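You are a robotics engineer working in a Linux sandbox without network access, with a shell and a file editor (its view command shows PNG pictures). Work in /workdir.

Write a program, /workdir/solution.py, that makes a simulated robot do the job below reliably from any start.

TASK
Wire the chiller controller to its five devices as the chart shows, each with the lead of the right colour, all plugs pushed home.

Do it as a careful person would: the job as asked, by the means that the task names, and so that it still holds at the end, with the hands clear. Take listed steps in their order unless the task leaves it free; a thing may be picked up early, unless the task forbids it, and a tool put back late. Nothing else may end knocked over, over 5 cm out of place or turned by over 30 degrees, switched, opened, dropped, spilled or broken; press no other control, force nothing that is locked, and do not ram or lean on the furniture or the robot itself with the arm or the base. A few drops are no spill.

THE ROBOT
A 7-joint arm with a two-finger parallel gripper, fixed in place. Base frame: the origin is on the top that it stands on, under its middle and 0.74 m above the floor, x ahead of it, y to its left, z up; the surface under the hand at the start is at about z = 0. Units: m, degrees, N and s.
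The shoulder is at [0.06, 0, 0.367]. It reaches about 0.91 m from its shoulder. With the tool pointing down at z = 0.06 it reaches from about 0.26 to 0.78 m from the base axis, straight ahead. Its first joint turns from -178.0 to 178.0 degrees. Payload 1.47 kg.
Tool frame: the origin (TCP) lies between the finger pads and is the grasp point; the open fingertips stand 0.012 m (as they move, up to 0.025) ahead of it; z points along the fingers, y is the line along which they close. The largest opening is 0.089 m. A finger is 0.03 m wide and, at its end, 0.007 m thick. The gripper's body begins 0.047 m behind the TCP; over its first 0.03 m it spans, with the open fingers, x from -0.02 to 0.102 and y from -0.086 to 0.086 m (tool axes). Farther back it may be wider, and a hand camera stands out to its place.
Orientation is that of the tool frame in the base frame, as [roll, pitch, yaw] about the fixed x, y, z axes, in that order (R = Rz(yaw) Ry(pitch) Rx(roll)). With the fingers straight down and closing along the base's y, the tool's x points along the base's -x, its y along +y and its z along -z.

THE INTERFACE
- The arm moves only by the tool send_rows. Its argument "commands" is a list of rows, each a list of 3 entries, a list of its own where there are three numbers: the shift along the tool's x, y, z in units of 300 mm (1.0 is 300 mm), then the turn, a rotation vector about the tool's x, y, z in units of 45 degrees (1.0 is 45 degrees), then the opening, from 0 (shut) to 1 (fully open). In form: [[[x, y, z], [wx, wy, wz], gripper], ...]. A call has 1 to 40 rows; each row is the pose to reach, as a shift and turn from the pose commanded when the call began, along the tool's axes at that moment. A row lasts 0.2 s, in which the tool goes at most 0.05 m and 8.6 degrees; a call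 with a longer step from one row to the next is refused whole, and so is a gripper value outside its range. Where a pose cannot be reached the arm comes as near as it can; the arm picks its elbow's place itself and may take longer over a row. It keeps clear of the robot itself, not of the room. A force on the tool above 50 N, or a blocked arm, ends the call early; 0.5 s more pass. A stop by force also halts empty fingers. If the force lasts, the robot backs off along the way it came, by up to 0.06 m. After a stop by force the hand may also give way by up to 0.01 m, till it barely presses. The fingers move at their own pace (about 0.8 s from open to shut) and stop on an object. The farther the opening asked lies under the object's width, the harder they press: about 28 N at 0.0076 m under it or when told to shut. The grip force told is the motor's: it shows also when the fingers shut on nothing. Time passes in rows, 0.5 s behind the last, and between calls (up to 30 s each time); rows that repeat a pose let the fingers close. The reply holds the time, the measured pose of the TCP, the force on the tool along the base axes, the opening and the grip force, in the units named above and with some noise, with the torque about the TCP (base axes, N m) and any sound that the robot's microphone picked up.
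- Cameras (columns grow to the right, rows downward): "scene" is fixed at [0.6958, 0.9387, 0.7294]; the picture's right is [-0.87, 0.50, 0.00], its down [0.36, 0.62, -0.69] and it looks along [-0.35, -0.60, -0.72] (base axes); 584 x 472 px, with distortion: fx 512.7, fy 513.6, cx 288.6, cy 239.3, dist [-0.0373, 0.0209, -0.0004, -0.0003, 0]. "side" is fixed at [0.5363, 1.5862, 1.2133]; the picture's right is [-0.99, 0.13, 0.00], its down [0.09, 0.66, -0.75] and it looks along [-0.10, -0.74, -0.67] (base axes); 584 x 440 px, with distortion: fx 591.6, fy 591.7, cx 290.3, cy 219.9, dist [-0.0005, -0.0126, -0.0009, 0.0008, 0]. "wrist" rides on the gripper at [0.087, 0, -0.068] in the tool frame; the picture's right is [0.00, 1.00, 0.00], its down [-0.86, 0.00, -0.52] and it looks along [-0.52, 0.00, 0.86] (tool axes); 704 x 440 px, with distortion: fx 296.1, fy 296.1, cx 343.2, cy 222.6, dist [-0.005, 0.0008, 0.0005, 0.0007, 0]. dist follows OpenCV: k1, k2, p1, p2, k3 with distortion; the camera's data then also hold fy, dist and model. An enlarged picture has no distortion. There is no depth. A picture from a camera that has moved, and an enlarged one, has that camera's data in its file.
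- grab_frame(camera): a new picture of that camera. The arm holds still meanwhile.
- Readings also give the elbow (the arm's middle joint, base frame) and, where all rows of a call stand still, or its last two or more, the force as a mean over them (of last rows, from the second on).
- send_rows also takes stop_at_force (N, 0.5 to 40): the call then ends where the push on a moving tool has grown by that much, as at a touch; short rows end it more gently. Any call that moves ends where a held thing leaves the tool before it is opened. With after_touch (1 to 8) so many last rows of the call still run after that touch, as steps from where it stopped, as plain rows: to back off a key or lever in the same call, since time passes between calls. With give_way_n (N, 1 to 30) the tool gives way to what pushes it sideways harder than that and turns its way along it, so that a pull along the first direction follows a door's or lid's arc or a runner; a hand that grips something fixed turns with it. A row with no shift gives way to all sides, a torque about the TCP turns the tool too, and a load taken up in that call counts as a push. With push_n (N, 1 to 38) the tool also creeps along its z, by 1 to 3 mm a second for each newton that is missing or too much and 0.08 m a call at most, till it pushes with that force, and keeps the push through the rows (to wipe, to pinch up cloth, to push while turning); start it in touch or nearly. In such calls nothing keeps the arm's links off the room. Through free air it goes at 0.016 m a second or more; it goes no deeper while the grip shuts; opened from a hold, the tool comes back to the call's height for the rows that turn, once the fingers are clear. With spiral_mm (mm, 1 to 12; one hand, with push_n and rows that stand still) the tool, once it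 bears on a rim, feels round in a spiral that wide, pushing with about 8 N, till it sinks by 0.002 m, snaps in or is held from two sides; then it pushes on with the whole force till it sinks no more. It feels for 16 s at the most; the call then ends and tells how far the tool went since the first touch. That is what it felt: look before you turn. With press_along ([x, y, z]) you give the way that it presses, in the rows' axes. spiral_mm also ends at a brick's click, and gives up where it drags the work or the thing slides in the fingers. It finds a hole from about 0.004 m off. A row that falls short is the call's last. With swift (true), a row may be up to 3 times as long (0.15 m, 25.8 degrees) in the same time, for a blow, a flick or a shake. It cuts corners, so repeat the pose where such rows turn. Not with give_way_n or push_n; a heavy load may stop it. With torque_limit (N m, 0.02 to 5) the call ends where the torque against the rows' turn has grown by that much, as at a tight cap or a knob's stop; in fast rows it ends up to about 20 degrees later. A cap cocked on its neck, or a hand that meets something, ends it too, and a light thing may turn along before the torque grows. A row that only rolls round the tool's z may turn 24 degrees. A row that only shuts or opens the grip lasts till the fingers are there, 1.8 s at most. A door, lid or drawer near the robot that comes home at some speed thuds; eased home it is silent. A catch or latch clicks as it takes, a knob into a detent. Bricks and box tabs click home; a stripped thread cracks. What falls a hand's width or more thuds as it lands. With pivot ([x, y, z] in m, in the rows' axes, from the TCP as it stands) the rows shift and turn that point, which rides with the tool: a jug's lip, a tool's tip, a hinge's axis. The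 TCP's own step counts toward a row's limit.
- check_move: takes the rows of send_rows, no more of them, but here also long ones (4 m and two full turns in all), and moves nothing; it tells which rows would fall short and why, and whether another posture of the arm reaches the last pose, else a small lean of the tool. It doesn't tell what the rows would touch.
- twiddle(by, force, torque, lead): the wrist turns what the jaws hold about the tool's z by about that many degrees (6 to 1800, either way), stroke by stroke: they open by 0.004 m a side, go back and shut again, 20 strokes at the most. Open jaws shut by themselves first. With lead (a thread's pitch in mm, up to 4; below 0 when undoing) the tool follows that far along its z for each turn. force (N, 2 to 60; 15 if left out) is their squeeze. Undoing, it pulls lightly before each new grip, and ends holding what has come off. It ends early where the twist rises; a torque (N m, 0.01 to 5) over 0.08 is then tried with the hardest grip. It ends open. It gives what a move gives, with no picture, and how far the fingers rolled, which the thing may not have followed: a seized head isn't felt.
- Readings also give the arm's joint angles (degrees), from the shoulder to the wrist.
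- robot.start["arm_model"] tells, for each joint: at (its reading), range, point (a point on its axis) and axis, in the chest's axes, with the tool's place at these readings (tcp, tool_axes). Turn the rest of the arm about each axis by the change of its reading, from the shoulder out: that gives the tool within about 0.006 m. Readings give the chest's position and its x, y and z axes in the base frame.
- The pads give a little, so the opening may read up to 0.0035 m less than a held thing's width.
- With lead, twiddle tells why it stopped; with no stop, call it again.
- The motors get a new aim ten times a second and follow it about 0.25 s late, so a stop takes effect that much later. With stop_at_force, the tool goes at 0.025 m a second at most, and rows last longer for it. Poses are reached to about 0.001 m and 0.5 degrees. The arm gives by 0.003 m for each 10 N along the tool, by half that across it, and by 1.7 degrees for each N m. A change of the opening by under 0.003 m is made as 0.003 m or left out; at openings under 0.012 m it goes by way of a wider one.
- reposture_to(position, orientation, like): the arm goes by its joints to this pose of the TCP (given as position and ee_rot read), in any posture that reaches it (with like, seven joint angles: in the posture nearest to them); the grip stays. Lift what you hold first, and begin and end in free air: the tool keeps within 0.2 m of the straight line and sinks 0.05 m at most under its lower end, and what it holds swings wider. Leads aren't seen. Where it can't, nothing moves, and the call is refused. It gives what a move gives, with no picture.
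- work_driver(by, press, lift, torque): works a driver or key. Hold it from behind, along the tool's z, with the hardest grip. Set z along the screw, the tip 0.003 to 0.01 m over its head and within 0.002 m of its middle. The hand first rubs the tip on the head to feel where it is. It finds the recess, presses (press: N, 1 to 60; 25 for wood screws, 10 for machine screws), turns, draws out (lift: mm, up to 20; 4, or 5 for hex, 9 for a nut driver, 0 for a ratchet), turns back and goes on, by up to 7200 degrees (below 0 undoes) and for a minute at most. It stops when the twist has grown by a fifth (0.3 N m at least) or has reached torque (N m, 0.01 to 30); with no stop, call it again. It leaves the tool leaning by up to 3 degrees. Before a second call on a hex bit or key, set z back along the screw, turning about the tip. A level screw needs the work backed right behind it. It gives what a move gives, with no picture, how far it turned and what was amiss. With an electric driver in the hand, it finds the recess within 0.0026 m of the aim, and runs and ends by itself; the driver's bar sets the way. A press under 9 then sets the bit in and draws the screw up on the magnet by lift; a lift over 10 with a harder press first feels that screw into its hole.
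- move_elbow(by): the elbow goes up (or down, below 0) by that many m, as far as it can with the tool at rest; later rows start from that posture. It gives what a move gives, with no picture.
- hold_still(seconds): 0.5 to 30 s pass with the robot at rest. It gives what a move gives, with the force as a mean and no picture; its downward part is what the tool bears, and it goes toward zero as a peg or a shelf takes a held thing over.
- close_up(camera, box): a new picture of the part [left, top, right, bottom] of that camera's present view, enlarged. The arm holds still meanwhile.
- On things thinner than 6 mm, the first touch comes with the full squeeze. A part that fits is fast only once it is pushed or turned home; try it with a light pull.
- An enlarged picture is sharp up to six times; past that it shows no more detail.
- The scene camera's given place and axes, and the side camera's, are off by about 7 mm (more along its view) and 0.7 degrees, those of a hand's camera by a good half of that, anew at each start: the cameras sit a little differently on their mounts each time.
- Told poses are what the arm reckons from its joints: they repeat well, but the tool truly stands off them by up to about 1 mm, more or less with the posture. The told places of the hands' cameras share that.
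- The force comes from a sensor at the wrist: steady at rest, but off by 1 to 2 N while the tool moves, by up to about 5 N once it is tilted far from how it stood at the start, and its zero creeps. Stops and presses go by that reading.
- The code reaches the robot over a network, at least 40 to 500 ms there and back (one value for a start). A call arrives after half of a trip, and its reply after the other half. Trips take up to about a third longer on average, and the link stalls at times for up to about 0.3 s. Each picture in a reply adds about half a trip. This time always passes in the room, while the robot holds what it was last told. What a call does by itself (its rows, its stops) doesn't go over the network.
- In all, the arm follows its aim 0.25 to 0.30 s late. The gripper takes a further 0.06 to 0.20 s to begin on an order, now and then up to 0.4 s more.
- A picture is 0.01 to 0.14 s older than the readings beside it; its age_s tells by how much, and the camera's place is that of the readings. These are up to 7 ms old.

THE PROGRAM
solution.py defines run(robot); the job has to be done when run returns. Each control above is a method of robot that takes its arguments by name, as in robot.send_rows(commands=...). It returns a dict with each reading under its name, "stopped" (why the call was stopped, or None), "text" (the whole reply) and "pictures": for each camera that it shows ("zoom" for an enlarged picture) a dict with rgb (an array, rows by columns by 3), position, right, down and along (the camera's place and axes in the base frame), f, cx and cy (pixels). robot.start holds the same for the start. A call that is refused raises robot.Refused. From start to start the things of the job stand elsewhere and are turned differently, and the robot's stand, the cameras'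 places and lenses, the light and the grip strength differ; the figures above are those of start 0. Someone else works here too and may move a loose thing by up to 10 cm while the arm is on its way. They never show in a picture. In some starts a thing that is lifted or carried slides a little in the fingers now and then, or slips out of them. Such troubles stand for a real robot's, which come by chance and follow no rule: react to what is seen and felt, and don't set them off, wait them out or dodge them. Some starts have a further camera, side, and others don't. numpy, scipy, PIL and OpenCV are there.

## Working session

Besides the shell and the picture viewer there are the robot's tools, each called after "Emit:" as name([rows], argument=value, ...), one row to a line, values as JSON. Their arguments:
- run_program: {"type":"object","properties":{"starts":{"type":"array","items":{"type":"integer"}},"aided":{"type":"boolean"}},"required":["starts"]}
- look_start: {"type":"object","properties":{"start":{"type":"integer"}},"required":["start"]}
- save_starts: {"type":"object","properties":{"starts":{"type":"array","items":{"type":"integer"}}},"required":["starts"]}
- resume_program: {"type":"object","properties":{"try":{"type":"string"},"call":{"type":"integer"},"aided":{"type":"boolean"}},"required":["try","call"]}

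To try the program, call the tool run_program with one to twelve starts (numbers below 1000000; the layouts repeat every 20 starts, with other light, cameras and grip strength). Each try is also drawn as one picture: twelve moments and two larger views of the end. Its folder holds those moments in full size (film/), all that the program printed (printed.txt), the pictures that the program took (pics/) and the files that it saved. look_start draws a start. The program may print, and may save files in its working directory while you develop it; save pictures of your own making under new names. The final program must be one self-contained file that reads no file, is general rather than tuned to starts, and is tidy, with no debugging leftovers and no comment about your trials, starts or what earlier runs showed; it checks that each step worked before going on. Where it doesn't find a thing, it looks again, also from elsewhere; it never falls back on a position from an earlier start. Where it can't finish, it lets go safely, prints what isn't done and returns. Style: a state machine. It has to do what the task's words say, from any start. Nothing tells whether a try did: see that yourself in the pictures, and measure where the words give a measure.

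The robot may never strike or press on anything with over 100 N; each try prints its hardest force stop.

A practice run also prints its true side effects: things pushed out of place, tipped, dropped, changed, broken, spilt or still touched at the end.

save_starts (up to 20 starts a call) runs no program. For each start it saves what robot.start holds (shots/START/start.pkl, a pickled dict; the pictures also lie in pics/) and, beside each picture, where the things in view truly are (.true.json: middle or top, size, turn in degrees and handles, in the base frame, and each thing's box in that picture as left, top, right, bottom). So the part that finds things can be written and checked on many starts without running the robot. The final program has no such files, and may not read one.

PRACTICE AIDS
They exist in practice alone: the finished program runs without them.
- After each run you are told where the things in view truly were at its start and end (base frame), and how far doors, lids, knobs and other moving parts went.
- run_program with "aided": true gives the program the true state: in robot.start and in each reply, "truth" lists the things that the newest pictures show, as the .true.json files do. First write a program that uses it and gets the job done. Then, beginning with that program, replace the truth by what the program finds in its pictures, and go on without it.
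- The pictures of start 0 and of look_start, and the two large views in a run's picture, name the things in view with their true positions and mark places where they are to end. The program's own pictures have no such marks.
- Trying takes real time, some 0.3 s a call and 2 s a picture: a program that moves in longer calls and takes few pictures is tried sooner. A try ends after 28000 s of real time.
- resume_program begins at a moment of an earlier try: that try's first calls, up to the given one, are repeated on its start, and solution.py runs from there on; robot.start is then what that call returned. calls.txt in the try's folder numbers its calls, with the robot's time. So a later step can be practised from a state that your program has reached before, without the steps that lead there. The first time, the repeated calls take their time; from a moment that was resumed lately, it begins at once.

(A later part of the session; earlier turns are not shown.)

```bash
cd /workdir; cat dev/p4_plan.py; cat dev/wrap.py; cat dev/build.sh dev/sm.sh dev/lg.sh dev/km.sh
```

```text
# --------------------------------------------------------------------------------------------- planning

GRIP_OPENING, GRIP_BACK = 0.024, 0.004
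HOVER, STAND_OFF, HOME_Y = 0.085, 0.028, -0.015
LINE_UP = np.array([0.0, -0.125, 0.025])
STAND = np.array([(-0.16, -0.16, 0.0), (0.135, 0.21, 0.105)])
UNIT_BOXES = np.array(
    [[(-0.108, 0, 0), (0.108, 0.106, CONTROLLER_TOP)], [(-0.37, -0.02, 0), (0.37, 0.12, 0.004)],
     [(-0.37, 0.036, 0), (0.0, 0.12, 0.085)], [(0.0, 0.036, 0), (0.38, 0.12, 0.105)],
     [(-0.45, 0.11, 0), (0.45, 0.45, 0.28)]]
    + [[(at - 0.027, 0, 0), (at + 0.027, 0.034, DEVICE_TOP)] for at in DEVICES.values()])


def hand_points():
    """Points on the outside of the nearly shut gripper and its camera, in the tool frame."""
    heights = (-0.025, -0.018, 0.0185, 0.03, 0.039, 0.045, 0.065, 0.08, 0.2)
    halves = (0.019, 0.024, 0.03, 0.042, 0.06, 0.069, 0.069, 0.055, 0.05)
    points = [(x, y, z) for x in (0.07, 0.087, 0.104) for y in (-0.018, 0.018) for z in (-0.047, -0.09)]
    for height in np.r_[np.arange(-0.025, 0.08, 0.003), np.arange(0.08, 0.2, 0.01)]:
        half, depth = np.interp(height, heights, halves), FINGER_HALF if height < 0.07 else 0.038
        points += [(x, y, -height) for x in (-depth, depth) for y in (-half, -0.012, 0.012, half)]
    return np.array(points)


HAND_POINTS = hand_points()
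FINGERTIPS = np.array([(x, y, FINGER_TIP) for x in (-FINGER_HALF, FINGER_HALF) for y in (-0.019, 0.019)])


def box_distance(points, boxes):
    """The least distance of points from boxes; below 0 inside one."""
    beyond = np.maximum(boxes[None, :, 0] - points[:, None], points[:, None] - boxes[None, :, 1])
    return np.min(np.linalg.norm(np.maximum(beyond, 0), axis=2) + np.minimum(beyond.max(2), 0))


class Grasp:
    """A way to take a plug from the bench."""

    def __init__(self, plug, lean, roll, side):
        self.plug, self.lean, self.roll, self.side = plug, lean, roll, side
        self.axes = tool_axes(plug.heading, lean, roll)
        self.cost = 0.01 * abs(lean) + 0.02 * abs(roll) + 0.8 * (not 0 <= lean <= 20 or abs(roll) > 12)
        along, lowest = self.axes[:, 2], (FINGERTIPS @ self.axes[2]).min()
        point = plug.place - GRIP_BACK * direction(plug.heading)
        self.place = point - along * (point[2] + lowest) / along[2]
        self.hover = self.place - HOVER * along


class Planner:
    """Finds poses that the arm reaches without touching the unit, its plugs or the robot's stand."""

    def __init__(self, hand, filled):
        self.hand, self.filled = hand, filled

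    @property
    def side(self):
        """The sign of the last joint's angle when the hand faces the panel."""
        return 1 if wrap(bearing(-self.hand.shoulder) - 270.0) > 0 else -1

    def room(self, place, axes, own=None):
        """How far the hand at a pose is from all that it must not touch, leaving out the plug in socket `own`."""
        points = place + HAND_POINTS @ axes.T
        plugs = [[socket_place(name) - (0.007, 0.045, 0.007), socket_place(name) + (0.007, 0, 0.007)]
                 for name in self.filled if name != own]
        boxes = np.concatenate([UNIT_BOXES, np.reshape(plugs, (-1, 2, 3))])
        above_bench = points[HAND_POINTS[:, 2] < -0.015, 2].min() - 0.012
        return min(box_distance(points, boxes), box_distance(self.hand.frame.to_base(points), STAND[None]), above_bench)

    def reaches(self, place, axes, side=None):
        """Whether the arm gets there with its elbow neither stretched nor folded to the end."""
        joints = self.hand.joints_for(place, axes, side or self.side)
        return joints is not None and 32.0 < joints[3] < 174.0

    def grasp(self, plug, most=np.inf):
        """The most upright way to take a plug that costs at most `most`, or None."""
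        sides = (self.side, -self.side) if abs(wrap(plug.heading - bearing(plug.place - self.hand.shoulder))) < 70 else (self.side,)
        grasps = [Grasp(plug, lean, roll, side) for lean in (0, 10, 20, -10, -20, 30, 40, -30)
                  for roll in (0, 6, -6, 12, -12, 18, -18) for side in sides]
        for grasp in sorted(grasps, key=lambda g: g.cost + 0.15 * (g.side != self.side)):
            if (grasp.cost <= most
                    and min(self.room(place, grasp.axes) for place in np.linspace(grasp.place, grasp.hover, 5)) > 0.003
                    and all(self.reaches(place, grasp.axes, grasp.side) for place in (grasp.place, grasp.hover))):
                return grasp
        return None

    def socket_roll(self, name, lean):
        """The least roll about a plug with which the hand gets to a socket."""
        for roll in sorted(range(-50, 51, 5), key=abs):
            axes = tool_axes(90, lean, roll)
            home = socket_place(name) + (0, HOME_Y - GRIP_BACK, 0) - 0.019 * axes[:, 2]
            before = home + LINE_UP - (0, HOME_Y, 0)
            places = (home, before, home - HOVER * axes[:, 2], before - 0.05 * axes[:, 2])
            if all(self.reaches(place, axes) for place in places):
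                return roll
        raise Trouble(f"socket {name} is out of reach")

    def facing_panel(self, place):
        """The most upright axes with which the hand faces the panel at a place in the air."""
        for roll in sorted(range(-70, 71, 10), key=abs):
            if self.reaches(place, tool_axes(90, 10, roll)):
                return tool_axes(90, 10, roll)
        raise Trouble("a place is out of reach")

    def clear_path(self, joints):
        """Whether a swing from the present posture to `joints` keeps the hand well clear."""
        poses = [self.hand.pose_at(q) for q in np.linspace(self.hand.joints, joints, 16)[1:-1]]
        return all(self.room(*pose) > 0.012 and pose[0][2] > 0.08 for pose in poses)


def clutter(bench, plug):
    """How much lies where the fingers come down beside a plug, or on top of it (0: nothing, 1: a cord)."""
    along, across = np.arange(-0.021, 0.0135, 0.001), np.arange(-0.024, 0.0245, 0.001)
    points = grid(plug.place, direction(plug.heading), along, direction(plug.heading + 90), across)
    beside, on_top = (np.abs(across) > 0.0105)[:, None], (np.abs(across) < 0.006)[:, None]
    others = sum(layer for colour, layer in bench.maps.items() if colour not in (plug.colour, "black"))
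    cords = np.sum(bench.at(bench.taken, points) * beside + 2 * bench.at(others, points) * on_top) / 150
    return float(cords + np.sum(bench.at(bench.thick, points) * beside) / 20)


# ======== development wrapper (not part of the final program)
import pickle, time, traceback, builtins
def log(*a):
    with open('log.txt', 'a') as f: builtins.print(*a, file=f)
np.set_printoptions(precision=4, suppress=True, linewidth=200)
class Spy:
    def __init__(s, r): s._r = r; s.start = r.start; s.Refused = r.Refused; s.n = 0
    def __getattr__(s, name):
        f = getattr(s._r, name)
        def call(**k):
            s.n += 1
            try: r = f(**k)
            except s.Refused as e:
                log(f'#{s.n} {name} REFUSED {e}'); s.n -= 1; raise
            LAST[0] = r
            o = {a: b for a, b in k.items() if a not in ('commands', 'position', 'orientation', 'like')}
            if 'position' in r and 'joint angles' in r:
                fr = HAND[0].frame if HAND else Frame()
                extra = [l[:110] for l in r['text'].split('\n') if ':' not in l[:45] or l.startswith('heard') or l.startswith('stopped') or l.startswith('spiral')]
                log(f"  #{s.n} {name[:4]} {len(k.get('commands', []))} {o or ''} t{r['time_s']} p{(fr.from_base(r['position'])*1000).round(1)} F{(fr.axes.T@r['wrist_force']).round(1)} w{r['grip_width']*1000:.1f}/{r['grip_force']} J{np.round(r['joint angles']).astype(int)} {extra or ''}")
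            else: log(f'  #{s.n} {name} {o}', r['text'][:200] if name == 'check_move' else '')
            return r
        return call
HAND = []; LAST = [None]
_hand_init = Hand.__init__
def _hi(self, robot): _hand_init(self, robot); HAND[:] = [self]
Hand.__init__ = _hi
def dump(name, obj): pickle.dump(obj, open(name + '.pkl', 'wb'))
_run = run
def run(robot):
    try: _run(Spy(robot))
    except Exception: print(traceback.format_exc()); log(traceback.format_exc())
COUNT = [0]
def _name(tag): COUNT[0] += 1; return f'k{COUNT[0]:03d}_{tag}'
def show_bench(job, plugs):
    b = job.bench
    im = np.clip(b.image[::-1, :, ::-1] * 190, 0, 255).astype(np.uint8).copy()
    px = lambda p: (int((p[0] - b.corner[0]) / b.STEP), len(im) - 1 - int((p[1] - b.corner[1]) / b.STEP))
    for p in plugs:
        cv2.arrowedLine(im, px(p.place + 0.02 * direction(p.heading)), px(p.place + 0.04 * direction(p.heading)), (255, 0, 255), 1, tipLength=0.3)
        if job.grasp is not None and job.grasp.plug is p: cv2.circle(im, px(p.place), 30, (255, 0, 255), 1)
    n = _name('bench'); cv2.imwrite(n + '.png', im); log('saved', n)
def keep(tag, view, plug):
    n = _name(tag); log('saved', n)
    cv2.imwrite(n + '.jpg', view.rgb[..., ::-1])
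    if plug is not None: dump(n, dict(picture=view.picture, frame=(HAND[0].frame.origin, HAND[0].frame.yaw), mount=HAND[0].mount, plug=(plug.colour, plug.place, plug.heading)))
def keep_hand(tag, job, view):
    h = job.hand; n = _name(tag); log('saved', n)
    cv2.imwrite(n + '.jpg', view.rgb[..., ::-1])
    dump(n, dict(picture=view.picture, frame=(h.frame.origin, h.frame.yaw), mount=h.mount, place=h.place, axes=h.axes, held=(job.hold.x, job.hold.z, job.hold.lean), colour=job.colour, truth=truth_plugs(LAST[0]), socket=job.socket))
def truth_plugs(reply):
    t = reply.get('truth') or []
    if isinstance(t, dict): t = t.get('things', [])
    return [(x['name'].split()[0], HAND[0].frame.from_base(x['centre'])) for x in t if 'plug' in x['name']]
def truth_log(job):
    log('truth', LAST[0].get('time_s'), *[((p - job.hand.place * (1, 1, 0)) * 1000).round().astype(int) for c, p in truth_plugs(LAST[0]) if c == job.grasp.plug.colour and p[2] < 0.25])
#!/bin/bash
# build.sh [final]
cd /workdir/dev
cat p1_base.py p2_see.py p3_leads.py p4_plan.py p5_job.py wrap.py > ../solution.py
python -m py_compile ../solution.py && python -m pyflakes ../solution.py 2>/dev/null | head
#!/bin/bash
# sm.sh RUN : one line per pick
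for d in /workdir/runs/$1*; do echo "== $(basename $d)"; grep -E '^(pick|gap|socket|touch|push|landing|TROUBLE|detour|hold|seated|put down|cal |tug|Trace|nudge)' $d/log.txt | cut -c1-110 | sed 's/  */ /g; s/\[ /[/g; s/\.\]/]/g; s/\. / /g' | tr '\n' ';' | sed 's/;pick /\n/g'; echo; done
#!/bin/bash
# lg.sh RUN from to : compact log
sed -n "${2:-1},${3:-400}p" $(ls -d /workdir/runs/$1 /workdir/runs/$1* 2>/dev/null | head -1)/log.txt | grep -v close_up | sed -e 's/  */ /g' -e "s/'stop_at_force'/saf/" -e "s/, 'press_along': \[[^]]*\]//" -e 's/held (array.*//' -e 's/\[ /[/g' | cut -c1-${4:-150}
#!/bin/bash
# km.sh RUN COLS SCALE k-numbers or patterns... : montage of kept pictures. RUN like 012_start6 or 012
d=/workdir/runs/$1; [ -d $d ] || d=$(ls -d /workdir/runs/$1* | head -1); c=$2; s=$3; shift 3; f=""
for k in "$@"; do
  if [[ $k =~ ^[0-9]+$ ]]; then p=$(printf "k%03d_*" $k); else p="k*$k*"; fi
  f="$f $(ls $d/$p | grep -v pkl)"
done
rm -f /workdir/tmp/m.png; python /workdir/dev/mont.py /workdir/tmp/m.png $c $s $f
```

```bash
cd /workdir; cat dev/p5_job.py
```

```text
# ---------------------------------------------------------------------------------------------- the job

INWARD = np.array([0.0, 1.0, 0.0])
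SURVEY = (np.array([0.0, -0.10, 0.36]), tool_axes(90, -18))
SURVEY_BOXES = ((20, 0, 430, 257), (274, 0, 684, 257))
BENCH_BOX = (-0.46, -0.37, 0.46, -0.012)
SOCKET_VIEWS = ((0.0, -0.06, 0.13, 90, 10, 0), (0.0, -0.055, 0.11, 120, 10, 0), (0.0, -0.055, 0.11, 60, 10, 0),
                (0.0, -0.045, 0.11, 90, 0, 22), (0.0, -0.045, 0.11, 90, 0, -22), (0.0, -0.05, 0.08, 90, 0, 0))
HANG_HEIGHT, HANG_BEHIND = 0.47, 0.08
HELD_WIDTHS = (0.011, 0.0165)
SEARCH = ((0, 0, 0.0006), (0, 0, 0.0025), (0, 0, -0.002), (0.002, 0, 0.0006), (-0.002, 0, 0.0006))


class Job:
    """The state machine. Each state is a method that returns the next one."""

    def __init__(self, robot):
        self.robot, self.hand = robot, Hand(robot)
        self.wiring = {"red": ("1", "PUMP"), "black": ("2", "TEMP"), "blue": ("3", "FLOW"), "yellow": ("4", "FAN"), "green": ("5", "VALVE")}
        self.filled = {}
        self.planner = Planner(self.hand, self.filled)
        self.bench = self.grasp = self.colour = self.hold = self.socket = self.towed = None
        self.offset = np.zeros(3)
        self.setbacks = self.misses = self.pushes = 0
        self.snapped, self.bias, self.edge = False, 0.0, None
        self.failures, self.tugs = [], dict.fromkeys(COLOURS, 0)

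    def run(self):
        state = self.locate_unit
        while state:
            log('STATE', state.__name__)
            try:
                state = state()
            except Trouble as trouble:
                print('trouble', state.__name__, trouble); log('TROUBLE', trouble)
                self.last, state = state, self.recover

    # Helpers.

    @property
    def towards(self):
        """The side of the unit (1 or -1 along its x) on which the robot stands."""
        return np.sign(self.hand.shoulder[0])

    @property
    def holding(self):
        return self.hold is not None and HELD_WIDTHS[0] < self.hand.width < HELD_WIDTHS[1]

    def open_sockets(self, colour):
        return [name for name in self.wiring[colour] if name not in self.filled]

    def expect_free(self, stopped):
        if stopped:
            raise Trouble(f"a move was stopped: {stopped}")
        if self.hold and not self.holding:
            raise Trouble("the plug is not between the fingers")

    def move(self, place, axes=None, **options):
        self.expect_free(self.hand.move(place, axes, **options))

    def travel(self, place, axes, side=None):
        """Swings to a pose, by way of one above the bench where the direct way is not clear."""
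        hand, side = self.hand, side or self.planner.side
        joints = hand.joints_for(place, axes, side)
        if joints is not None and not self.planner.clear_path(joints):
            log('detour')
            between = np.r_[np.clip((place + hand.place)[0] / 2, -0.15, 0.15), -0.13, 0.2]
            self.expect_free(hand.swing(between, self.planner.facing_panel(between), self.planner.side))
        self.expect_free(hand.swing(place, axes, side))

    def withdraw(self, distance=HOVER):
        self.move(self.hand.place - distance * self.hand.axes[:, 2], step=0.02)

    def let_go(self):
        self.hold = None
        self.hand.grip(GRIP_OPENING)

    def socket_pose(self, y, shift=(0.0, 0.0, 0.0), hold=None):
        """The tool's pose that puts the held plug in line with the socket, with its middle at `y`."""
        hold = hold or self.hold
        axes = tool_axes(90, hold.lean, self.planner.socket_roll(self.socket, hold.lean))
        return socket_place(self.socket) + y * INWARD + self.offset + shift - axes @ hold.place, axes

    # The states.

    def locate_unit(self):
        hand = self.hand
        hand.frame, match = find_unit(View(self.robot.start["pictures"]["scene"], Frame()))
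        hand.move(np.r_[hand.place[:2], 0.38])
        hand.swing(np.array([0, -0.13, 0.33]), tool_axes(90, -18))
        hand.frame, match = find_unit(View(hand.look().picture, Frame()))
        log('match', match); assert match > 0.65
        return self.calibrate

    def calibrate(self):
        hand, sightings = self.hand, []
        poses = [(np.array(pose[:3]), tool_axes(*pose[3:]), PORTS) for pose in SOCKET_VIEWS]
        for x in (-0.2, 0.2):
            place = np.array([x, -0.06, 0.115])
            poses.append((place, self.planner.facing_panel(place), [n for n in DEVICES if abs(DEVICES[n] - x) < 0.05]))
        for place, axes, names in poses:
            self.travel(place, axes)
            view = hand.look((120, 100, 570, 382))
            for name in names:
                found = find_socket(view, name, 0.016 if len(sightings) < 10 else 0.008)
                if found is not None:
                    sightings.append((view.picture, name, view.project(found)))
                if name in DEVICES: log('cal', name, None if found is None else (found - socket_place(name)) * 1000)
            if sightings:
                hand.frame, hand.mount, miss = fit_mount(sightings, hand.frame, hand.mount)
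        log('fit', hand.frame.origin, hand.frame.yaw, hand.mount * 1000, miss, len(sightings), 'shoulder', hand.shoulder)
        hand.grip(GRIP_OPENING)
        return self.survey

    def survey(self):
        """Maps the bench and chooses what to take next."""
        hand = self.hand
        self.travel(*SURVEY)
        self.bench = Bench([hand.look(box) for box in SURVEY_BOXES], BENCH_BOX)
        self.edge = self.edge or self.bench.front_edge()
        if len(self.filled) == len(SOCKETS):
            show_bench(self, [])
            return None
        options, seen = [], []
        for colour in self.wiring:
            left = len(self.open_sockets(colour))
            plugs = [p for p in self.bench.plugs(colour) if p.place[1] > self.edge + 0.005][:left]
            seen += plugs
            begun = left == 1 or colour == self.towed
            order = -1.0 if begun else -20 * np.mean([p.place[1] for p in plugs] or [-0.2])
            for plug in plugs:
                grasp = self.planner.grasp(plug)
                if grasp:
                    cost = order + grasp.cost + clutter(self.bench, plug) + 3 * (1 - plug.score) + self.failed_at(plug)
                    options.append((cost, self.pick, colour, grasp))
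                    log(f'   {colour} {plug.place[:2]} h{plug.heading:.0f} s{plug.score:.2f} lean {grasp.lean} roll {grasp.roll} clutter {clutter(self.bench, plug):.2f} cost {cost:.2f}')
                else: log(f'   {colour} {plug.place[:2]} h{plug.heading:.0f} s{plug.score:.2f} no grasp')
            if left:
                options.append((order + 4.0 + 2.0 * self.tugs[colour], self.tug, colour, None))
        _, state, self.colour, self.grasp = min(options, key=lambda option: option[0])
        show_bench(self, seen)
        return state

    def failed_at(self, plug):
        return 3.0 * sum(p.colour == plug.colour and np.linalg.norm(p.place - plug.place) < 0.015 for p in self.failures)

    def close_on(self, grasp):
        """Comes down from the hover until the fingertips touch, and shuts. Returns how far above the bench."""
        hand, along = self.hand, grasp.axes[:, 2]
        self.move(grasp.place - 0.04 * along, grasp.axes, step=0.02)
        hand.move(grasp.place + 0.005 * along, step=0.004, stop_at_force=3)
        gap = (grasp.place - hand.place) @ along
        if gap > 0.011:
            raise Trouble("the fingers came down on something")
        hand.grip(0.0)
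        log(f'gap {gap * 1000:.1f} w {hand.width * 1000:.1f}')
        return gap

    def tug(self):
        """Takes a lead by its cord and draws a plug that cannot be taken, or is not in sight, onto the open bench."""
        hand, bench, colour = self.hand, self.bench, self.colour
        self.tugs[colour] += 1
        anchors = [socket_place(name) * (1, 0, 0) for name in self.wiring[colour] if name in self.filled]
        points, ways = bench.cord(colour, anchors[0] if anchors else np.array([-self.towards, 0.0, 0.0]))
        for index in np.flatnonzero((ways > 0.13) & (points[:, 1] > self.edge + 0.025))[::-3]:
            near = points[np.abs(ways - ways[index]) < 0.02]
            spot = Plug(colour, points[index] * (1, 1, 0) + CORD_RADIUS * UP, bearing(near[-1] - near[0]))
            if clutter(bench, spot) > 0.1 * self.tugs[colour] or bench.at(bench.thick, near).any():
                continue
            grasp = self.planner.grasp(spot, 0.0) or self.planner.grasp(Plug(colour, spot.place, spot.heading + 180), 0.0)
            if grasp and not self.failed_at(spot):
                break
        else:
            raise Trouble(f"the {colour} cord cannot be taken")
        self.failures.append(spot)
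        middle = np.array([0.5 * (anchors[0][0] if anchors else 0.0) + 0.08 * self.towards, -0.17, 0.0])
        shift = (middle - points[-1]) * (1, 1, 0) - 0.08 * direction(spot.heading)
        shift = unit(shift) * np.clip(np.linalg.norm(shift), 0.07, 0.17)
        for anchor in anchors:
            reach = spot.place + shift - anchor
            shift -= unit(reach) * max(np.linalg.norm(reach) - 0.9 * ways[index], 0.0)
        target = grasp.place + shift
        target[1] = np.clip(target[1], -0.25, -0.11)
        log(f'tug {colour} at {(spot.place[:2] * 1000).round()} to {(target[:2] * 1000).round()} end {(points[-1][:2] * 1000).round()} way {ways[index]:.2f}')
        self.travel(grasp.hover, grasp.axes, grasp.side)
        self.close_on(grasp)
        if not 0.002 < hand.width < 0.007:
            raise Trouble("the cord is not between the fingers")
        for place in (0.65 * grasp.place + 0.35 * target + 0.08 * UP, target + 0.1 * UP):
            hand.move(place, step=0.005, stop_at_force=6)
        hand.move(np.r_[hand.place[:2], target[2] + 0.006], step=0.005, stop_at_force=4)
        self.let_go()
        self.withdraw()
        return self.survey

    def pick(self):
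        hand, plug = self.hand, self.grasp.plug
        self.failures.append(plug)
        self.travel(self.grasp.hover, self.grasp.axes, self.grasp.side)
        view = hand.look_at(plug.place, 0.05)
        near = Bench([view], np.r_[plug.place[:2] - 0.06, plug.place[:2] + 0.06])
        plugs = [p for p in near.plugs(plug.colour) if np.linalg.norm(p.place - plug.place) < 0.025]
        keep('pick', view, plug)
        if not plugs:
            raise Trouble("the plug is not where it was")
        plug = fit_lying(view, plugs[0])
        grasp = self.planner.grasp(plug)
        log(f'pick {plug.colour} at {(plug.place[:2] * 1000).round()} h{plug.heading:.0f} moved {((plug.place - self.grasp.plug.place)[:2] * 1000).round()} s {plugs[0].score:.2f} {plug.score:.2f}', grasp and (grasp.lean, grasp.roll))
        if grasp is None:
            raise Trouble("the plug cannot be taken")
        if (grasp.lean, grasp.roll, grasp.side) != (self.grasp.lean, self.grasp.roll, self.grasp.side):
            self.travel(grasp.hover, grasp.axes, grasp.side)
        self.grasp, along = grasp, grasp.axes[:, 2]
        gap = self.close_on(grasp)
        if not HELD_WIDTHS[0] < hand.width < HELD_WIDTHS[1]:
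            raise Trouble("the fingers did not close on the plug alone")
        self.failures.pop()
        depth = (plug.place - grasp.place) @ along + (0.5 * gap if gap > 0.0025 else 0.0)
        self.hold = Hold((plug.place - grasp.place) @ grasp.axes[:, 0], depth, grasp.lean)
        self.withdraw()
        sockets = self.open_sockets(self.colour)
        self.socket = min(sockets, key=lambda name: self.towards * SOCKETS[name])
        self.misses = 0
        return self.lay_out if len(sockets) == 2 and self.towed != self.colour else self.line_up

    def free_room(self):
        """A map of how far it is from each place on the bench to anything but the held lead."""
        bench = self.bench
        own = cv2.dilate((bench.maps[self.colour] > 0.3).astype(np.uint8), np.ones((3, 3), np.uint8))
        free = ~(bench.taken & (own == 0)) & bench.known
        return cv2.distanceTransform(free.astype(np.uint8), cv2.DIST_L2, 3) * bench.STEP

    def comfortable(self, place):
        return 0.3 < np.linalg.norm((place - self.hand.shoulder)[:2]) < 0.68

    def carry(self, x, y, z, **options):
        """A slow move through the air, facing the panel."""
        place = np.array([x, y, z])
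        self.move(place, self.planner.facing_panel(place), step=0.018, **options)

    def lay_out(self):
        """Lifts the lead out from among the others, and lays its other plug down on a free place."""
        plug, towards = self.grasp.plug, self.towards
        room = cv2.GaussianBlur(np.minimum(self.free_room(), 0.04), (0, 0), 10)
        start = socket_place(self.socket) * (1, 0, 0)
        places = [start + reach * direction(-90 + towards * angle)
                  for reach in np.arange(0.22, 0.335, 0.01) for angle in range(20, 70, 2)]
        places = [p for p in places if self.edge + 0.055 < p[1] < -0.13 and self.comfortable(p)]
        landing = max(places, key=lambda p: self.bench.at(room, p) + 0.03 * p[1] - 0.02 * abs(np.linalg.norm(p - start) - 0.3))
        log('landing', (landing[:2] * 1000).round())
        x = towards * np.clip(towards * plug.place[0], -0.2, 0.25)
        place = np.array([x, np.clip(plug.place[1], -0.2, -0.1), 0.17])
        self.travel(place, self.planner.facing_panel(place))
        self.carry(x, -0.14, HANG_HEIGHT, stop_at_force=6)
        x, y = landing[0] + 0.025 * towards, landing[1] + HANG_BEHIND
        self.carry(x, y, HANG_HEIGHT, rest=4)
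        self.hand.call("hold_still", self.hand.commanded(), seconds=1.0)
        self.carry(x - 0.1 * towards, y, HANG_HEIGHT - 0.1)
        self.carry(start[0], LINE_UP[1], 0.13)
        self.towed = self.colour
        return self.line_up

    def line_up(self):
        """Brings the plug before its socket and looks at how it sits in the fingers."""
        hand = self.hand
        self.offset = np.zeros(3)
        upright = Hold(self.hold.x, self.hold.z, float(np.clip(self.hold.lean, 0.0, 20.0)))
        place, axes = self.socket_pose(0.0, LINE_UP, upright)
        if self.misses == 0:
            self.travel(place - 0.05 * axes[:, 2], axes)
        self.move(place, axes, step=0.015, rest=2)
        view = hand.look_at(hand.place + hand.axes @ self.hold.place, 0.026)
        keep_hand('before', self, view)
        was, self.hold = self.hold, fit_held(view, hand, self.colour, self.hold)
        log(f'hold {was.x * 1000:.1f} {was.z * 1000:.1f} {was.lean:.0f} -> {self.hold.x * 1000:.1f} {self.hold.z * 1000:.1f} {self.hold.lean:.1f} s{self.hold.score:.2f}')
        return self.insert if self.hold.firm and self.misses < len(SEARCH) else self.put_down

    def insert(self):
        """Aims at the socket that the camera shows between the fingers, and feels whether the pin goes in."""
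        hand, socket = self.hand, socket_place(self.socket)
        self.move(*self.socket_pose(HOME_Y - STAND_OFF), step=0.012, rest=2)
        view = hand.look_at(socket, 0.02)
        found = find_socket(view, self.socket, 0.005)
        keep('socket', view, None)
        if found is not None:
            self.offset = found - socket
        log('socket', self.socket, None if found is None else (self.offset[[0, 2]] * 1000).round(1))
        self.move(*self.socket_pose(-PIN_TIP - 0.004, SEARCH[self.misses]), step=0.008, rest=3)
        self.bias = -hand.force @ INWARD
        self.snapped = hand.press(INWARD, self.bias + 4)
        touch = hand.place[1]
        self.snapped = self.snapped or hand.press(INWARD, self.bias + 12)
        y = (hand.place + hand.axes @ self.hold.place)[1]
        log(f'touch {(y - hand.place[1] + touch) * 1000:.1f} {y * 1000:.1f} bias {self.bias:.1f}', 'SNAP' * self.snapped)
        if self.snapped or hand.place[1] - touch > 0.001 and y > -0.0235:
            self.pushes = 0
            return self.push_home
        self.misses += 1
        self.move(hand.place - 0.02 * INWARD, step=0.008)
        return self.line_up

    def push_home(self):
        hand = self.hand
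        for force in (17, 22, 27, 33):
            if self.snapped or hand.place[1] > -FINGER_HALF - 0.0015:
                break
            self.snapped = hand.press(INWARD, self.bias + force)
            log(f'push {force} {(hand.place + hand.axes @ self.hold.place)[1] * 1000:.1f}', 'SNAP' * self.snapped)
        self.pushes += 1
        hand.press(INWARD, self.bias + 1, rows=6)
        self.let_go()
        self.withdraw(0.06)
        return self.check_socket

    def check_socket(self):
        hand, socket = self.hand, socket_place(self.socket) + self.offset
        view = hand.look_at(socket - 0.025 * INWARD, 0.028)
        y, score = fit_seated(view, self.colour, socket)
        keep('seated', view, None)
        log(f'seated {y * 1000:.1f} s{score:.2f}')
        if score < 0.2:
            raise Trouble("the plug is not in its socket")
        if y > HOME_Y - 0.002 and self.snapped or self.pushes >= 3:
            if not self.snapped: print('no snap', self.socket)
            self.filled[self.socket] = self.colour
            self.towed = None
            self.withdraw(0.03)
            return self.survey
        hold = Hold(-0.007, 0.018, 0.0)
        place, axes = self.socket_pose(y, hold=hold)
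        self.move(place - 0.05 * axes[:, 2], axes, step=0.015)
        self.move(place, axes, step=0.004, rest=2, stop_at_force=4)
        self.bias, self.snapped = -hand.force @ INWARD, False
        hand.grip(0.0)
        self.hold = hold
        return self.push_home

    def put_down(self):
        """Lays the held plug on a free part of the bench, so that it can be taken afresh."""
        hand, room = self.hand, self.free_room()
        anchors = [socket_place(name) for name in self.wiring[self.colour] if name in self.filled]
        places = [p for p in lattice(np.arange(-0.25, 0.26, 0.01), np.arange(-0.25, -0.07, 0.01), (BODY_RADIUS,))
                  if self.comfortable(p) and all(np.linalg.norm(p - anchor) < 0.29 for anchor in anchors)]
        place = max(places, key=lambda p: min(0.03, *self.bench.at(room, p + np.outer((-0.02, 0, 0.02), INWARD)))
                    - 0.02 * np.linalg.norm((p - hand.place)[:2]))
        log('put down', (place[:2] * 1000).round())
        axes = tool_axes(90, float(np.clip(self.hold.lean, -15.0, 20.0)))
        place = place - axes @ self.hold.place
        self.withdraw(0.04)
        self.travel(place + 0.08 * UP, axes)
        self.move(place + 0.02 * UP, step=0.015)
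        hand.move(place - 0.004 * UP, step=0.004, stop_at_force=3)
        self.let_go()
        self.withdraw()
        return self.survey

    def recover(self):
        self.setbacks += 1
        if self.holding and self.last != self.put_down:
            return self.put_down
        self.let_go()
        if self.hand.place[2] < 0.1:
            self.hand.move(self.hand.place - HOVER * self.hand.axes[:, 2], step=0.02)
        return self.survey if self.setbacks < 8 else None


def run(robot):
    Job(robot).run()
```

```bash
cd /workdir; dev/sm.sh 014_start13; dev/sm.sh 014_start2; dev/sm.sh 014_start1 | head -20; nproc; free -g
```

```text
== 014_start13
cal FLOW [0.5041 0 -1.6978];detour;cal TEMP [0.2509 0 -0.0064];cal VALVE [0.0529 0 -0.0811]
black at [138 -54] h-178 moved [-11 -1] s 0.81 0.31 (0, -6);gap -0.3 w 13.7;landing [72 -278];hold -4.0 20.0 0 -> 11.7 16.4 6.1 s0.53;put down [-150 -190]
black at [-157 -193] h-53 moved [3 -2] s 0.87 0.54 (0, 0);gap 0.7 w 13.7;hold -4.0 18.0 0 -> -5.3 18.0 9.0 s0.66;socket 2 [-0.2 -0.2];touch -19.9 -17.2 bias 0.0 ;push 17 -16.0 ;push 22 -12.6 SNAP;seated -13.4 s0.47
black at [50 -101] h155 moved [-16 9] s 0.80 0.31 (0, 0);gap 4.6 w 13.7;hold -4.0 20.3 0 -> 10.0 19.4 7.2 s0.52;put down [190 -170]
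yellow at [246 -121] h6 moved [-3 1] s 1.01 0.91 (0, 0);gap 0.2 w 13.7;landing [143 -282];hold -4.0 18.0 0 -> -4.7 18.2 -0.3 s0.94;socket 4 [-0.4 0 ];touch -21.5 -18.8 bias 0.1 ;push 17 -14.4 SNAP;seated -14.3 s0.90
yellow at [172 -307] h11 moved [-2 1] s 1.01 0.91 (0, 0);gap 0.2 w 14.1;hold -4.0 18.0 0 -> -3.6 18.3 -0.3 s0.95;socket FAN [-0.4 0.2];touch -21.2 -18.1 bias 0.3 ;push 17 -14.2 SNAP;seated -14.0 s0.86
black at [96 -89] h126 moved [1 -2] s 1.01 0.57 (0, 0);gap 4.5 w 13.7;hold -4.0 20.3 0 -> -3.7 22.3 -3.4 s0.72;socket TEMP [-0.5 -0 ];touch -22.5 -20.1 bias 0.5 ;push 17 -19.3 ;push 22 -14.4 SNAP;seated -14.3 s0.43
red at [263 -75] h3 moved [-5 1] s 0.99 0.88 (0, 0);gap 0.1 w 14.1;landing [-130 -286];hold -4.0 18.0 0 -> -4.6 18.3 -0.2 s0.94;socket PUMP [-0.4 0.1];touch -22.2 -16.2 bias 1.2 SNAP;seated -15.5 s0.88
red at [-130 -291] h12 moved [1 1] s 1.00 0.89 (0, 0);gap 0.7 w 13.7;hold -4.0 18.0 0 -> -4.1 18.3 -0.1 s0.95;socket 1 [-0.4 0 ];touch -21.5 -14.8 bias 0.6 SNAP;seated -14.9 s0.89
green at [144 -178] h2 moved [-3 0] s 0.98 0.69 (0, 0);gap 0.2 w 14.1;landing [183 -282];hold -4.0 18.0 0 -> -4.8 18.1 -2.3 s0.80;socket 5 [-0.2 -0.2];touch -21.2 -17.8 bias 0.5 ;push 17 -13.7 SNAP;seated -14.0 s0.84
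green at [201 -313] h8 moved [-3 2] s 0.98 0.74 (0, 0);gap 0.0 w 13.7;hold -4.0 18.0 0 -> -6.0 19.4 -2.2 s0.84;socket VALVE [-0.2 -0.2];touch -21.9 -19.0 bias 0.7 ;push 17 -18.4 ;push 22 -14.0 SNAP;seated -14.0 s0.86
blue at [-179 -237] h-177 moved [2 1] s 1.01 0.89 (0, 0);gap 0.3 w 14.1;landing [-37 -173];hold -4.0 18.0 0 -> -4.5 18.1 -2.6 s0.94;socket FLOW [-0.3 -0 ];touch -22.5 -19.3 bias 0.6 ;push 17 -15.2 SNAP;seated -15.2 s0.88
blue at [20 -210] h47 moved [-1 -0] s 1.00 0.89 (0, 0);gap 0.6 w 14.1;hold -4.0 18.0 0 -> -3.5 18.6 0.1 s0.93;socket 3 [-0.2 -0.2];touch -22.0 -15.0 bias 0.5 SNAP;seated -14.3 s0.87;
== 014_start2
cal FLOW [0.3122 0 -1.2186];cal TEMP [-0.0203 0 0.277 ];cal VALVE [-0.162 0 0.3034]
yellow at [306 -38] h0 moved [-2 0] s 0.99 0.94 (20, 12);gap -0.1 w 13.6;landing [208 -249];hold -3.8 28.5 20 -> -3.1 28.0 19.3 s0.87;put down [40 -250]
yellow at [215 -245] h81 moved [-2 0] s 1.01 0.93 (0, 0);gap 0.5 w 13.6;hold -4.0 18.0 0 -> -3.7 18.9 -0.2 s0.91;socket 4 [-0.4 -0.4];touch -23.0 -20.3 bias -0.1 ;push 17 -19.2 ;push 22 -15.1 SNAP;seated -14.6 s0.87
yellow at [-72 -306] h139 moved [-0 1] s 1.01 0.93 (0, 0);gap 0.5 w 14.1;hold -4.0 18.0 0 -> -2.5 17.5 -0.1 s0.92;socket FAN None;touch -117.1 -91.3 bias 0.4 ;hold -2.5 17.5 -0 -> -2.9 17.7 0.0 s0.90;socket FAN None;touch -103.2 -82.9 bias 0.1 ;hold -2.9 17.7 0 -> -3.6 18.2 -0.3 s0.94;socket FAN None;touch -93.7 -76.1 bias 0.3 ;hold -3.6 18.2 -0 -> -3.5 18.5 -0.5 s0.94;socket FAN [-0.1 -0.4];touch -23.5 -20.8 bias 0.2 ;push 17 -19.2 ;push 22 -15.0 SNAP;seated -14.6 s0.86
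black at [127 -48] h10 moved [1 -0] s 1.01 0.61 (0, 12);gap 0.0 w 14.1;landing [136 -243];hold -4.0 21.9 0 -> -4.5 22.5 -1.1 s0.71;socket 2 [0 -0.2];touch -21.6 -18.9 bias 0.1 ;push 17 -14.4 SNAP;seated -14.9 s0.41
black at [159 -256] h23 moved [-0 1] s 1.01 0.55 (0, 0);gap 0.4 w 14.1;hold -4.0 18.0 0 -> -4.9 18.8 -1.1 s0.71;socket TEMP [-0.2 -0.3];touch -22.2 -19.8 bias -0.0 ;push 17 -18.9 ;push 22 -14.3 SNAP;seated -14.9 s0.34
red at [-301 -114] h-180 moved [4 -1] s 0.99 0.91 (30, 0);gap 0.6 w 14.1;landing [-96 -134];hold -3.5 27.6 30 -> -3.9 28.0 28.7 s0.90;put down [-170 -90]
red at [-174 -93] h29 moved [0 -0] s 1.00 0.91 (0, 0);gap 0.6 w 14.1;hold -4.0 18.0 0 -> -3.6 18.6 2.1 s0.95;socket PUMP [0.1 -0.1];touch -20.4 -14.2 bias -0.5 SNAP;seated -14.0 s0.88
red at [-72 -145] h58 moved [-1 1] s 1.00 0.91 (0, 0);gap 0.5 w 13.6;hold -4.0 18.0 0 -> -4.4 18.7 -0.6 s0.93;socket 1 [-0.2 0 ];touch -21.3 -16.0 bias 0.0 SNAP;seated -15.2 s0.88
green at [-227 -206] h178 moved [1 -0] s 0.93 0.75 (10, 0);gap 0.5 w 13.6;landing [248 -249];hold -3.9 21.2 10 -> -4.3 22.4 8.6 s0.77;socket 5 [-0.4 -0.4];touch -22.2 -19.2 bias 0.1 ;push 17 -18.6 ;push 22 -14.0 SNAP;seated -14.0 s0.87
green at [312 -283] h15 moved [-3 1] s 0.98 0.74 (0, 0);gap 0.4 w 13.6;hold -4.0 18.0 0 -> -3.7 19.5 -0.5 s0.72;socket VALVE [-0.1 -0.1];touch -21.2 -16.5 bias -0.4 ;push 17 -14.7 SNAP;seated -14.3 s0.86
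blue at [28 -222] h180 moved [-1 -0] s 0.99 0.88 (0, 0);gap 0.6 w 13.6;landing [-21 -224];hold -4.0 18.0 0 -> -4.7 19.0 -0.5 s0.85;socket FLOW [-0.1 -0.2];touch -21.7 -18.2 bias 0.1 ;push 17 -14.2 SNAP;seated -14.0 s0.88
blue at [-4 -222] h50 moved [-1 1] s 1.00 0.87 (0, 0);gap 0.6 w 14.1;hold -4.0 18.0 0 -> -4.2 18.6 -0.3 s0.90;socket 3 [-0 -0.2];touch -22.6 -19.5 bias -0.1 ;push 17 -18.4 ;push 22 -14.3 SNAP;seated -14.6 s0.87;
== 014_start1
cal FLOW [-0.0921 0 0.7859];cal TEMP [0.1241 0 0.4927];cal VALVE [-0.1032 0 0.4483]
black at [176 -81] h-3 moved [-4 -1] s 1.01 0.61 (0, 0);gap 0.6 w 13.3;landing [114 -246];hold -4.0 18.0 0 -> -4.5 19.0 -1.3 s0.69;socket 2 [0.4 0.2];touch -21.8 -18.8 bias 0.3 ;push 17 -14.4 SNAP;seated -14.6 s0.41
black at [137 -257] h28 moved [-1 -2] s 1.01 0.56 (0, 0);gap 0.7 w 14.0;hold -4.0 18.0 0 -> -4.0 18.6 -0.8 s0.67;socket TEMP [0.2 0.1];touch -22.5 -20.2 bias 0.2 ;push 17 -19.4 ;push 22 -14.8 SNAP;seated -14.9 s0.37
red at [331 -159] h-2 moved [-5 0] s 0.99 0.91 (20, -6);gap 0.4 w 13.7;landing [-136 -254];hold -3.8 26.5 20 -> -4.0 26.4 18.8 s0.93;put down [-210 -250]
red at [-166 -252] h7 moved [4 1] s 1.00 0.90 (0, 0);gap 0.5 w 13.3;hold -4.0 18.0 0 -> -2.8 17.4 -7.1 s0.91;socket PUMP [0.3 0.1];touch -21.3 -16.8 bias 0.2 ;push 17 -16.7 ;push 22 -16.6 ;push 27 -16.6 ;push 33 -16.6 ;seated -16.7 s0.82;push 17 -13.5 SNAP;seated -14.0 s0.88
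blue at [-36 -209] h178 moved [1 -1] s 0.99 0.85 (0, 0);gap 0.7 w 14.0;landing [42 -238];hold -4.0 18.0 0 -> -4.7 18.9 -1.0 s0.86;socket FLOW [0 0.3];touch -21.8 -19.1 bias -0.3 ;push 17 -14.4 SNAP;seated -14.3 s0.85
blue at [52 -242] h29 moved [-0 -1] s 1.00 0.88 (0, 0);gap 0.7 w 13.7;hold -4.0 18.0 0 -> -4.2 18.7 -1.0 s0.88;socket 3 [0.4 0.4];touch -22.4 -19.9 bias -0.2 ;push 17 -19.0 ;push 22 -14.0 SNAP;seated -14.9 s0.88;TROUBLE the red cord cannot be taken
yellow at [-149 -99] h168 moved [1 -1] s 1.01 0.93 (0, 0);gap 4.4 w 14.0;landing [154 -234];hold -4.0 20.2 0 -> -4.2 20.7 -0.1 s0.91;socket 4 [0.6 0.2];touch -23.6 -20.8 bias -0.1 ;push 17 -20.1 ;push 22 -15.3 SNAP;seated -14.6 s0.89
yellow at [199 -267] h18 moved [-3 -0] s 1.01 0.92 (0, 0);gap 0.5 w 14.0;hold -4.0 18.0 0 -> -4.1 18.0 -0.4 s0.90;socket FAN [-0.3 0.2];touch -23.1 -20.4 bias 0.3 ;push 17 -19.2 ;push 22 -15.0 SNAP;seated -14.6 s0.87
green at [-246 -190] h-175 moved [1 -0] s 0.94 0.73 (0, 0);gap 0.8 w 14.0;landing [159 -216];hold -4.0 18.0 0 -> -3.6 18.5 -3.4 s0.75;socket 5 None;touch -21.3 -19.0 bias 0.0 ;push 17 -14.4 SNAP;seated -14.3 s0.80
green at [232 -277] h24 moved [-1 -1] s 0.89 0.71 (10, 0);gap 0.6 w 14.0;hold -3.9 21.2 10 -> -3.7 21.4 9.1 s0.83;socket VALVE [-0.1 0.1];touch -21.7 -18.6 bias -0.1 ;push 17 -14.4 SNAP;seated -14.0 s0.86;TROUBLE the red cord cannot be taken;TROUBLE the red cord cannot be taken;TROUBLE the red cord cannot be taken;TROUBLE the red cord cannot be taken;TROUBLE the red cord cannot be taken;TROUBLE the red cord cannot be taken;TROUBLE the red cord cannot be taken;
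== 014_start13
cal FLOW [0.5041 0 -1.6978];detour;cal TEMP [0.2509 0 -0.0064];cal VALVE [0.0529 0 -0.0811]
black at [138 -54] h-178 moved [-11 -1] s 0.81 0.31 (0, -6);gap -0.3 w 13.7;landing [72 -278];hold -4.0 20.0 0 -> 11.7 16.4 6.1 s0.53;put down [-150 -190]
black at [-157 -193] h-53 moved [3 -2] s 0.87 0.54 (0, 0);gap 0.7 w 13.7;hold -4.0 18.0 0 -> -5.3 18.0 9.0 s0.66;socket 2 [-0.2 -0.2];touch -19.9 -17.2 bias 0.0 ;push 17 -16.0 ;push 22 -12.6 SNAP;seated -13.4 s0.47
black at [50 -101] h155 moved [-16 9] s 0.80 0.31 (0, 0);gap 4.6 w 13.7;hold -4.0 20.3 0 -> 10.0 19.4 7.2 s0.52;put down [190 -170]
yellow at [246 -121] h6 moved [-3 1] s 1.01 0.91 (0, 0);gap 0.2 w 13.7;landing [143 -282];hold -4.0 18.0 0 -> -4.7 18.2 -0.3 s0.94;socket 4 [-0.4 0 ];touch -21.5 -18.8 bias 0.1 ;push 17 -14.4 SNAP;seated -14.3 s0.90
yellow at [172 -307] h11 moved [-2 1] s 1.01 0.91 (0, 0);gap 0.2 w 14.1;hold -4.0 18.0 0 -> -3.6 18.3 -0.3 s0.95;socket FAN [-0.4 0.2];touch -21.2 -18.1 bias 0.3 ;push 17 -14.2 SNAP;seated -14.0 s0.86
black at [96 -89] h126 moved [1 -2] s 1.01 0.57 (0, 0);gap 4.5 w 13.7;hold -4.0 20.3 0 -> -3.7 22.3 -3.4 s0.72;socket TEMP [-0.5 -0 ];touch -22.5 -20.1 bias 0.5 ;push 17 -19.3 ;push 22 -14.4 SNAP;seated -14.3 s0.43
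2
               total        used        free      shared  buff/cache   available
Mem:               3           0           3           0           0           3
Swap:              0           0           0
```

View /workdir/start0/pics/000_scene.png

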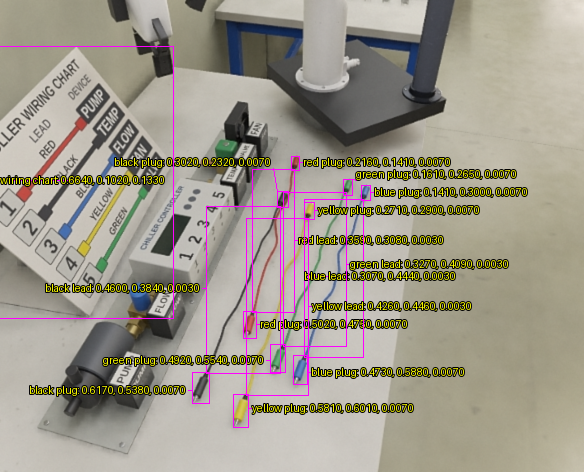

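```bash
cd /workdir; grep -n "socket FAN None" runs/014_start2/log.txt | head -3; n=$(grep -n "socket FAN None" runs/014_start2/log.txt | head -1 | cut -d: -f1); dev/lg.sh 014_start2 $((n-16)) $((n+14)) 220; ls runs/014_start13 | grep -E 'k0(0|1)' | grep -v pkl | tr '\n' ' '
```

```text
162:socket FAN None
177:socket FAN None
192:socket FAN None
pick yellow at [-72. -306.] h139 moved [-0. 1.] s 1.01 0.93 (0, 0)
 #74 send 4 t133.8 p[-68.5 -308.2 64.9] F[0.2 -0.1 -0.2] w24.3/0.1 J[68 53 2 82 -3 45 -112] 
 #75 send 13 {saf: 3} t137.1 p[-69.7 -308.3 25.5] F[-0. -0.4 0.2] w24.3/0.1 J[68 58 3 80 -3 42 -112] ['stopped in row 13: the force on the tool changed by as much as was asked; the commanded pose now lies on the r']
 #76 send 2 t138.6 p[-69.7 -308.2 25.5] F[-0.1 -0.3 0.1] w14.1/28.0 J[68 58 3 80 -3 42 -112] 
gap 0.5 w 14.1
 #77 send 6 t140.4 p[-69.2 -308.2 110.3] F[0.1 -0.1 0.1] w14.1/27.7 J[67 48 4 83 -4 49 -111] 
STATE line_up
 #78 repo 0 t143.2 p[307. -129.1 131.8] F[0.3 -0.3 0.3] w14.1/27.8 J[66 -16 1 171 7 35 -74] 
 #79 send 6 t144.1 p[306.4 -129.2 130.6] F[0.1 -0.4 0.2] w14.1/27.9 J[66 -16 1 171 7 35 -74] ["out of reach, approached as far as the arm can: row 1 (row 1: the arm would meet the robot's body; short by 0."]
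saved k011_before
hold -4.0 18.0 0 -> -2.5 17.5 -0.1 s0.92
STATE insert
 #81 send 12 t145.5 p[306.4 -129.2 130.7] F[0.4 -0.3 0. ] w14.1/28.2 J[66 -16 1 171 7 35 -74] ["out of reach, approached as far as the arm can: row 1 (row 1: the arm would meet the robot's body; short by 0."]
saved k012_socket
socket FAN None
 #83 send 19 t146.8 p[306.4 -129.2 130.7] F[0.1 -0.4 0.2] w14.1/27.9 J[66 -16 1 171 7 35 -74] ["out of reach, approached as far as the arm can: row 1 (row 1: the arm would meet the robot's body; short by 0."]
 #84 send 10 {'push_n': 4.353663568627313} t149.4 p[306.9 -119.7 130.3] F[0.4 -0.6 -0.4] w14.1/27.8 J[65 -16 0 171 6 35 -75] 
 #85 send 10 {'push_n': 12.353663568627313} t152.1 p[306.2 -93.8 130.3] F[0.2 -0.6 -0.1] w14.1/27.6 J[61 -18 -2 173 3 35 -78] 
touch -117.1 -91.3 bias 0.4 
 #86 send 4 t153.6 p[306.6 -114.1 130.1] F[0.4 -0.5 0. ] w14.1/28.0 J[64 -17 0 172 5 35 -76] 
STATE line_up
 #87 send 6 t154.6 p[306.5 -114. 128.3] F[0.4 -0.2 0.2] w14.1/27.9 J[64 -16 0 172 6 34 -76] ["out of reach, approached as far as the arm can: row 1 (row 1: the arm would meet the robot's body; short by 0."]
saved k013_before
hold -2.5 17.5 -0 -> -2.9 17.7 0.0 s0.90
STATE insert
 #89 send 11 t156.1 p[306.6 -113.9 128.4] F[0.3 -0.1 0.1] w14.1/27.9 J[64 -16 0 172 6 34 -76] ["out of reach, approached as far as the arm can: row 1 (row 1: the arm would meet the robot's body; short by 0."]
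saved k014_socket
k001_bench.png k002_pick.jpg k003_before.jpg k004_bench.png k005_pick.jpg k006_before.jpg k007_socket.jpg k008_seated.jpg k009_bench.png k010_pick.jpg k011_before.jpg k012_bench.png k013_pick.jpg k014_before.jpg k015_socket.jpg k016_seated.jpg k017_bench.png k018_pick.jpg k019_before.jpg 
```

```bash
cd /workdir; dev/km.sh 014_start13 2 0.75 1 2 9 10; cat dev/mont.py
```

```text
import sys,pickle,cv2,numpy as np
def load(f):
    if f.endswith('.pkl'): return pickle.load(open(f,'rb'))['rgb'][...,::-1]
    return cv2.imread(f)
def mont(ims,cols,out,names=None,scale=1):
    ims=[cv2.resize(np.ascontiguousarray(i),None,fx=scale,fy=scale,interpolation=cv2.INTER_AREA if scale<1 else cv2.INTER_CUBIC) for i in ims]
    H=max(i.shape[0] for i in ims); W=max(i.shape[1] for i in ims)
    rows=(len(ims)+cols-1)//cols
    m=np.zeros((rows*H,cols*W,3),np.uint8)
    for k,i in enumerate(ims):
        i=i.copy()
        if names: cv2.putText(i,names[k],(4,16),0,0.5,(255,0,255),1)
        m[k//cols*H:k//cols*H+i.shape[0],k%cols*W:k%cols*W+i.shape[1]]=i
    cv2.imwrite(out,m)
if __name__=='__main__':
    fs=sys.argv[4:]
    mont([load(f) for f in fs],int(sys.argv[2]),sys.argv[1],[f.split('/')[-1] for f in fs],float(sys.argv[3]))
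```

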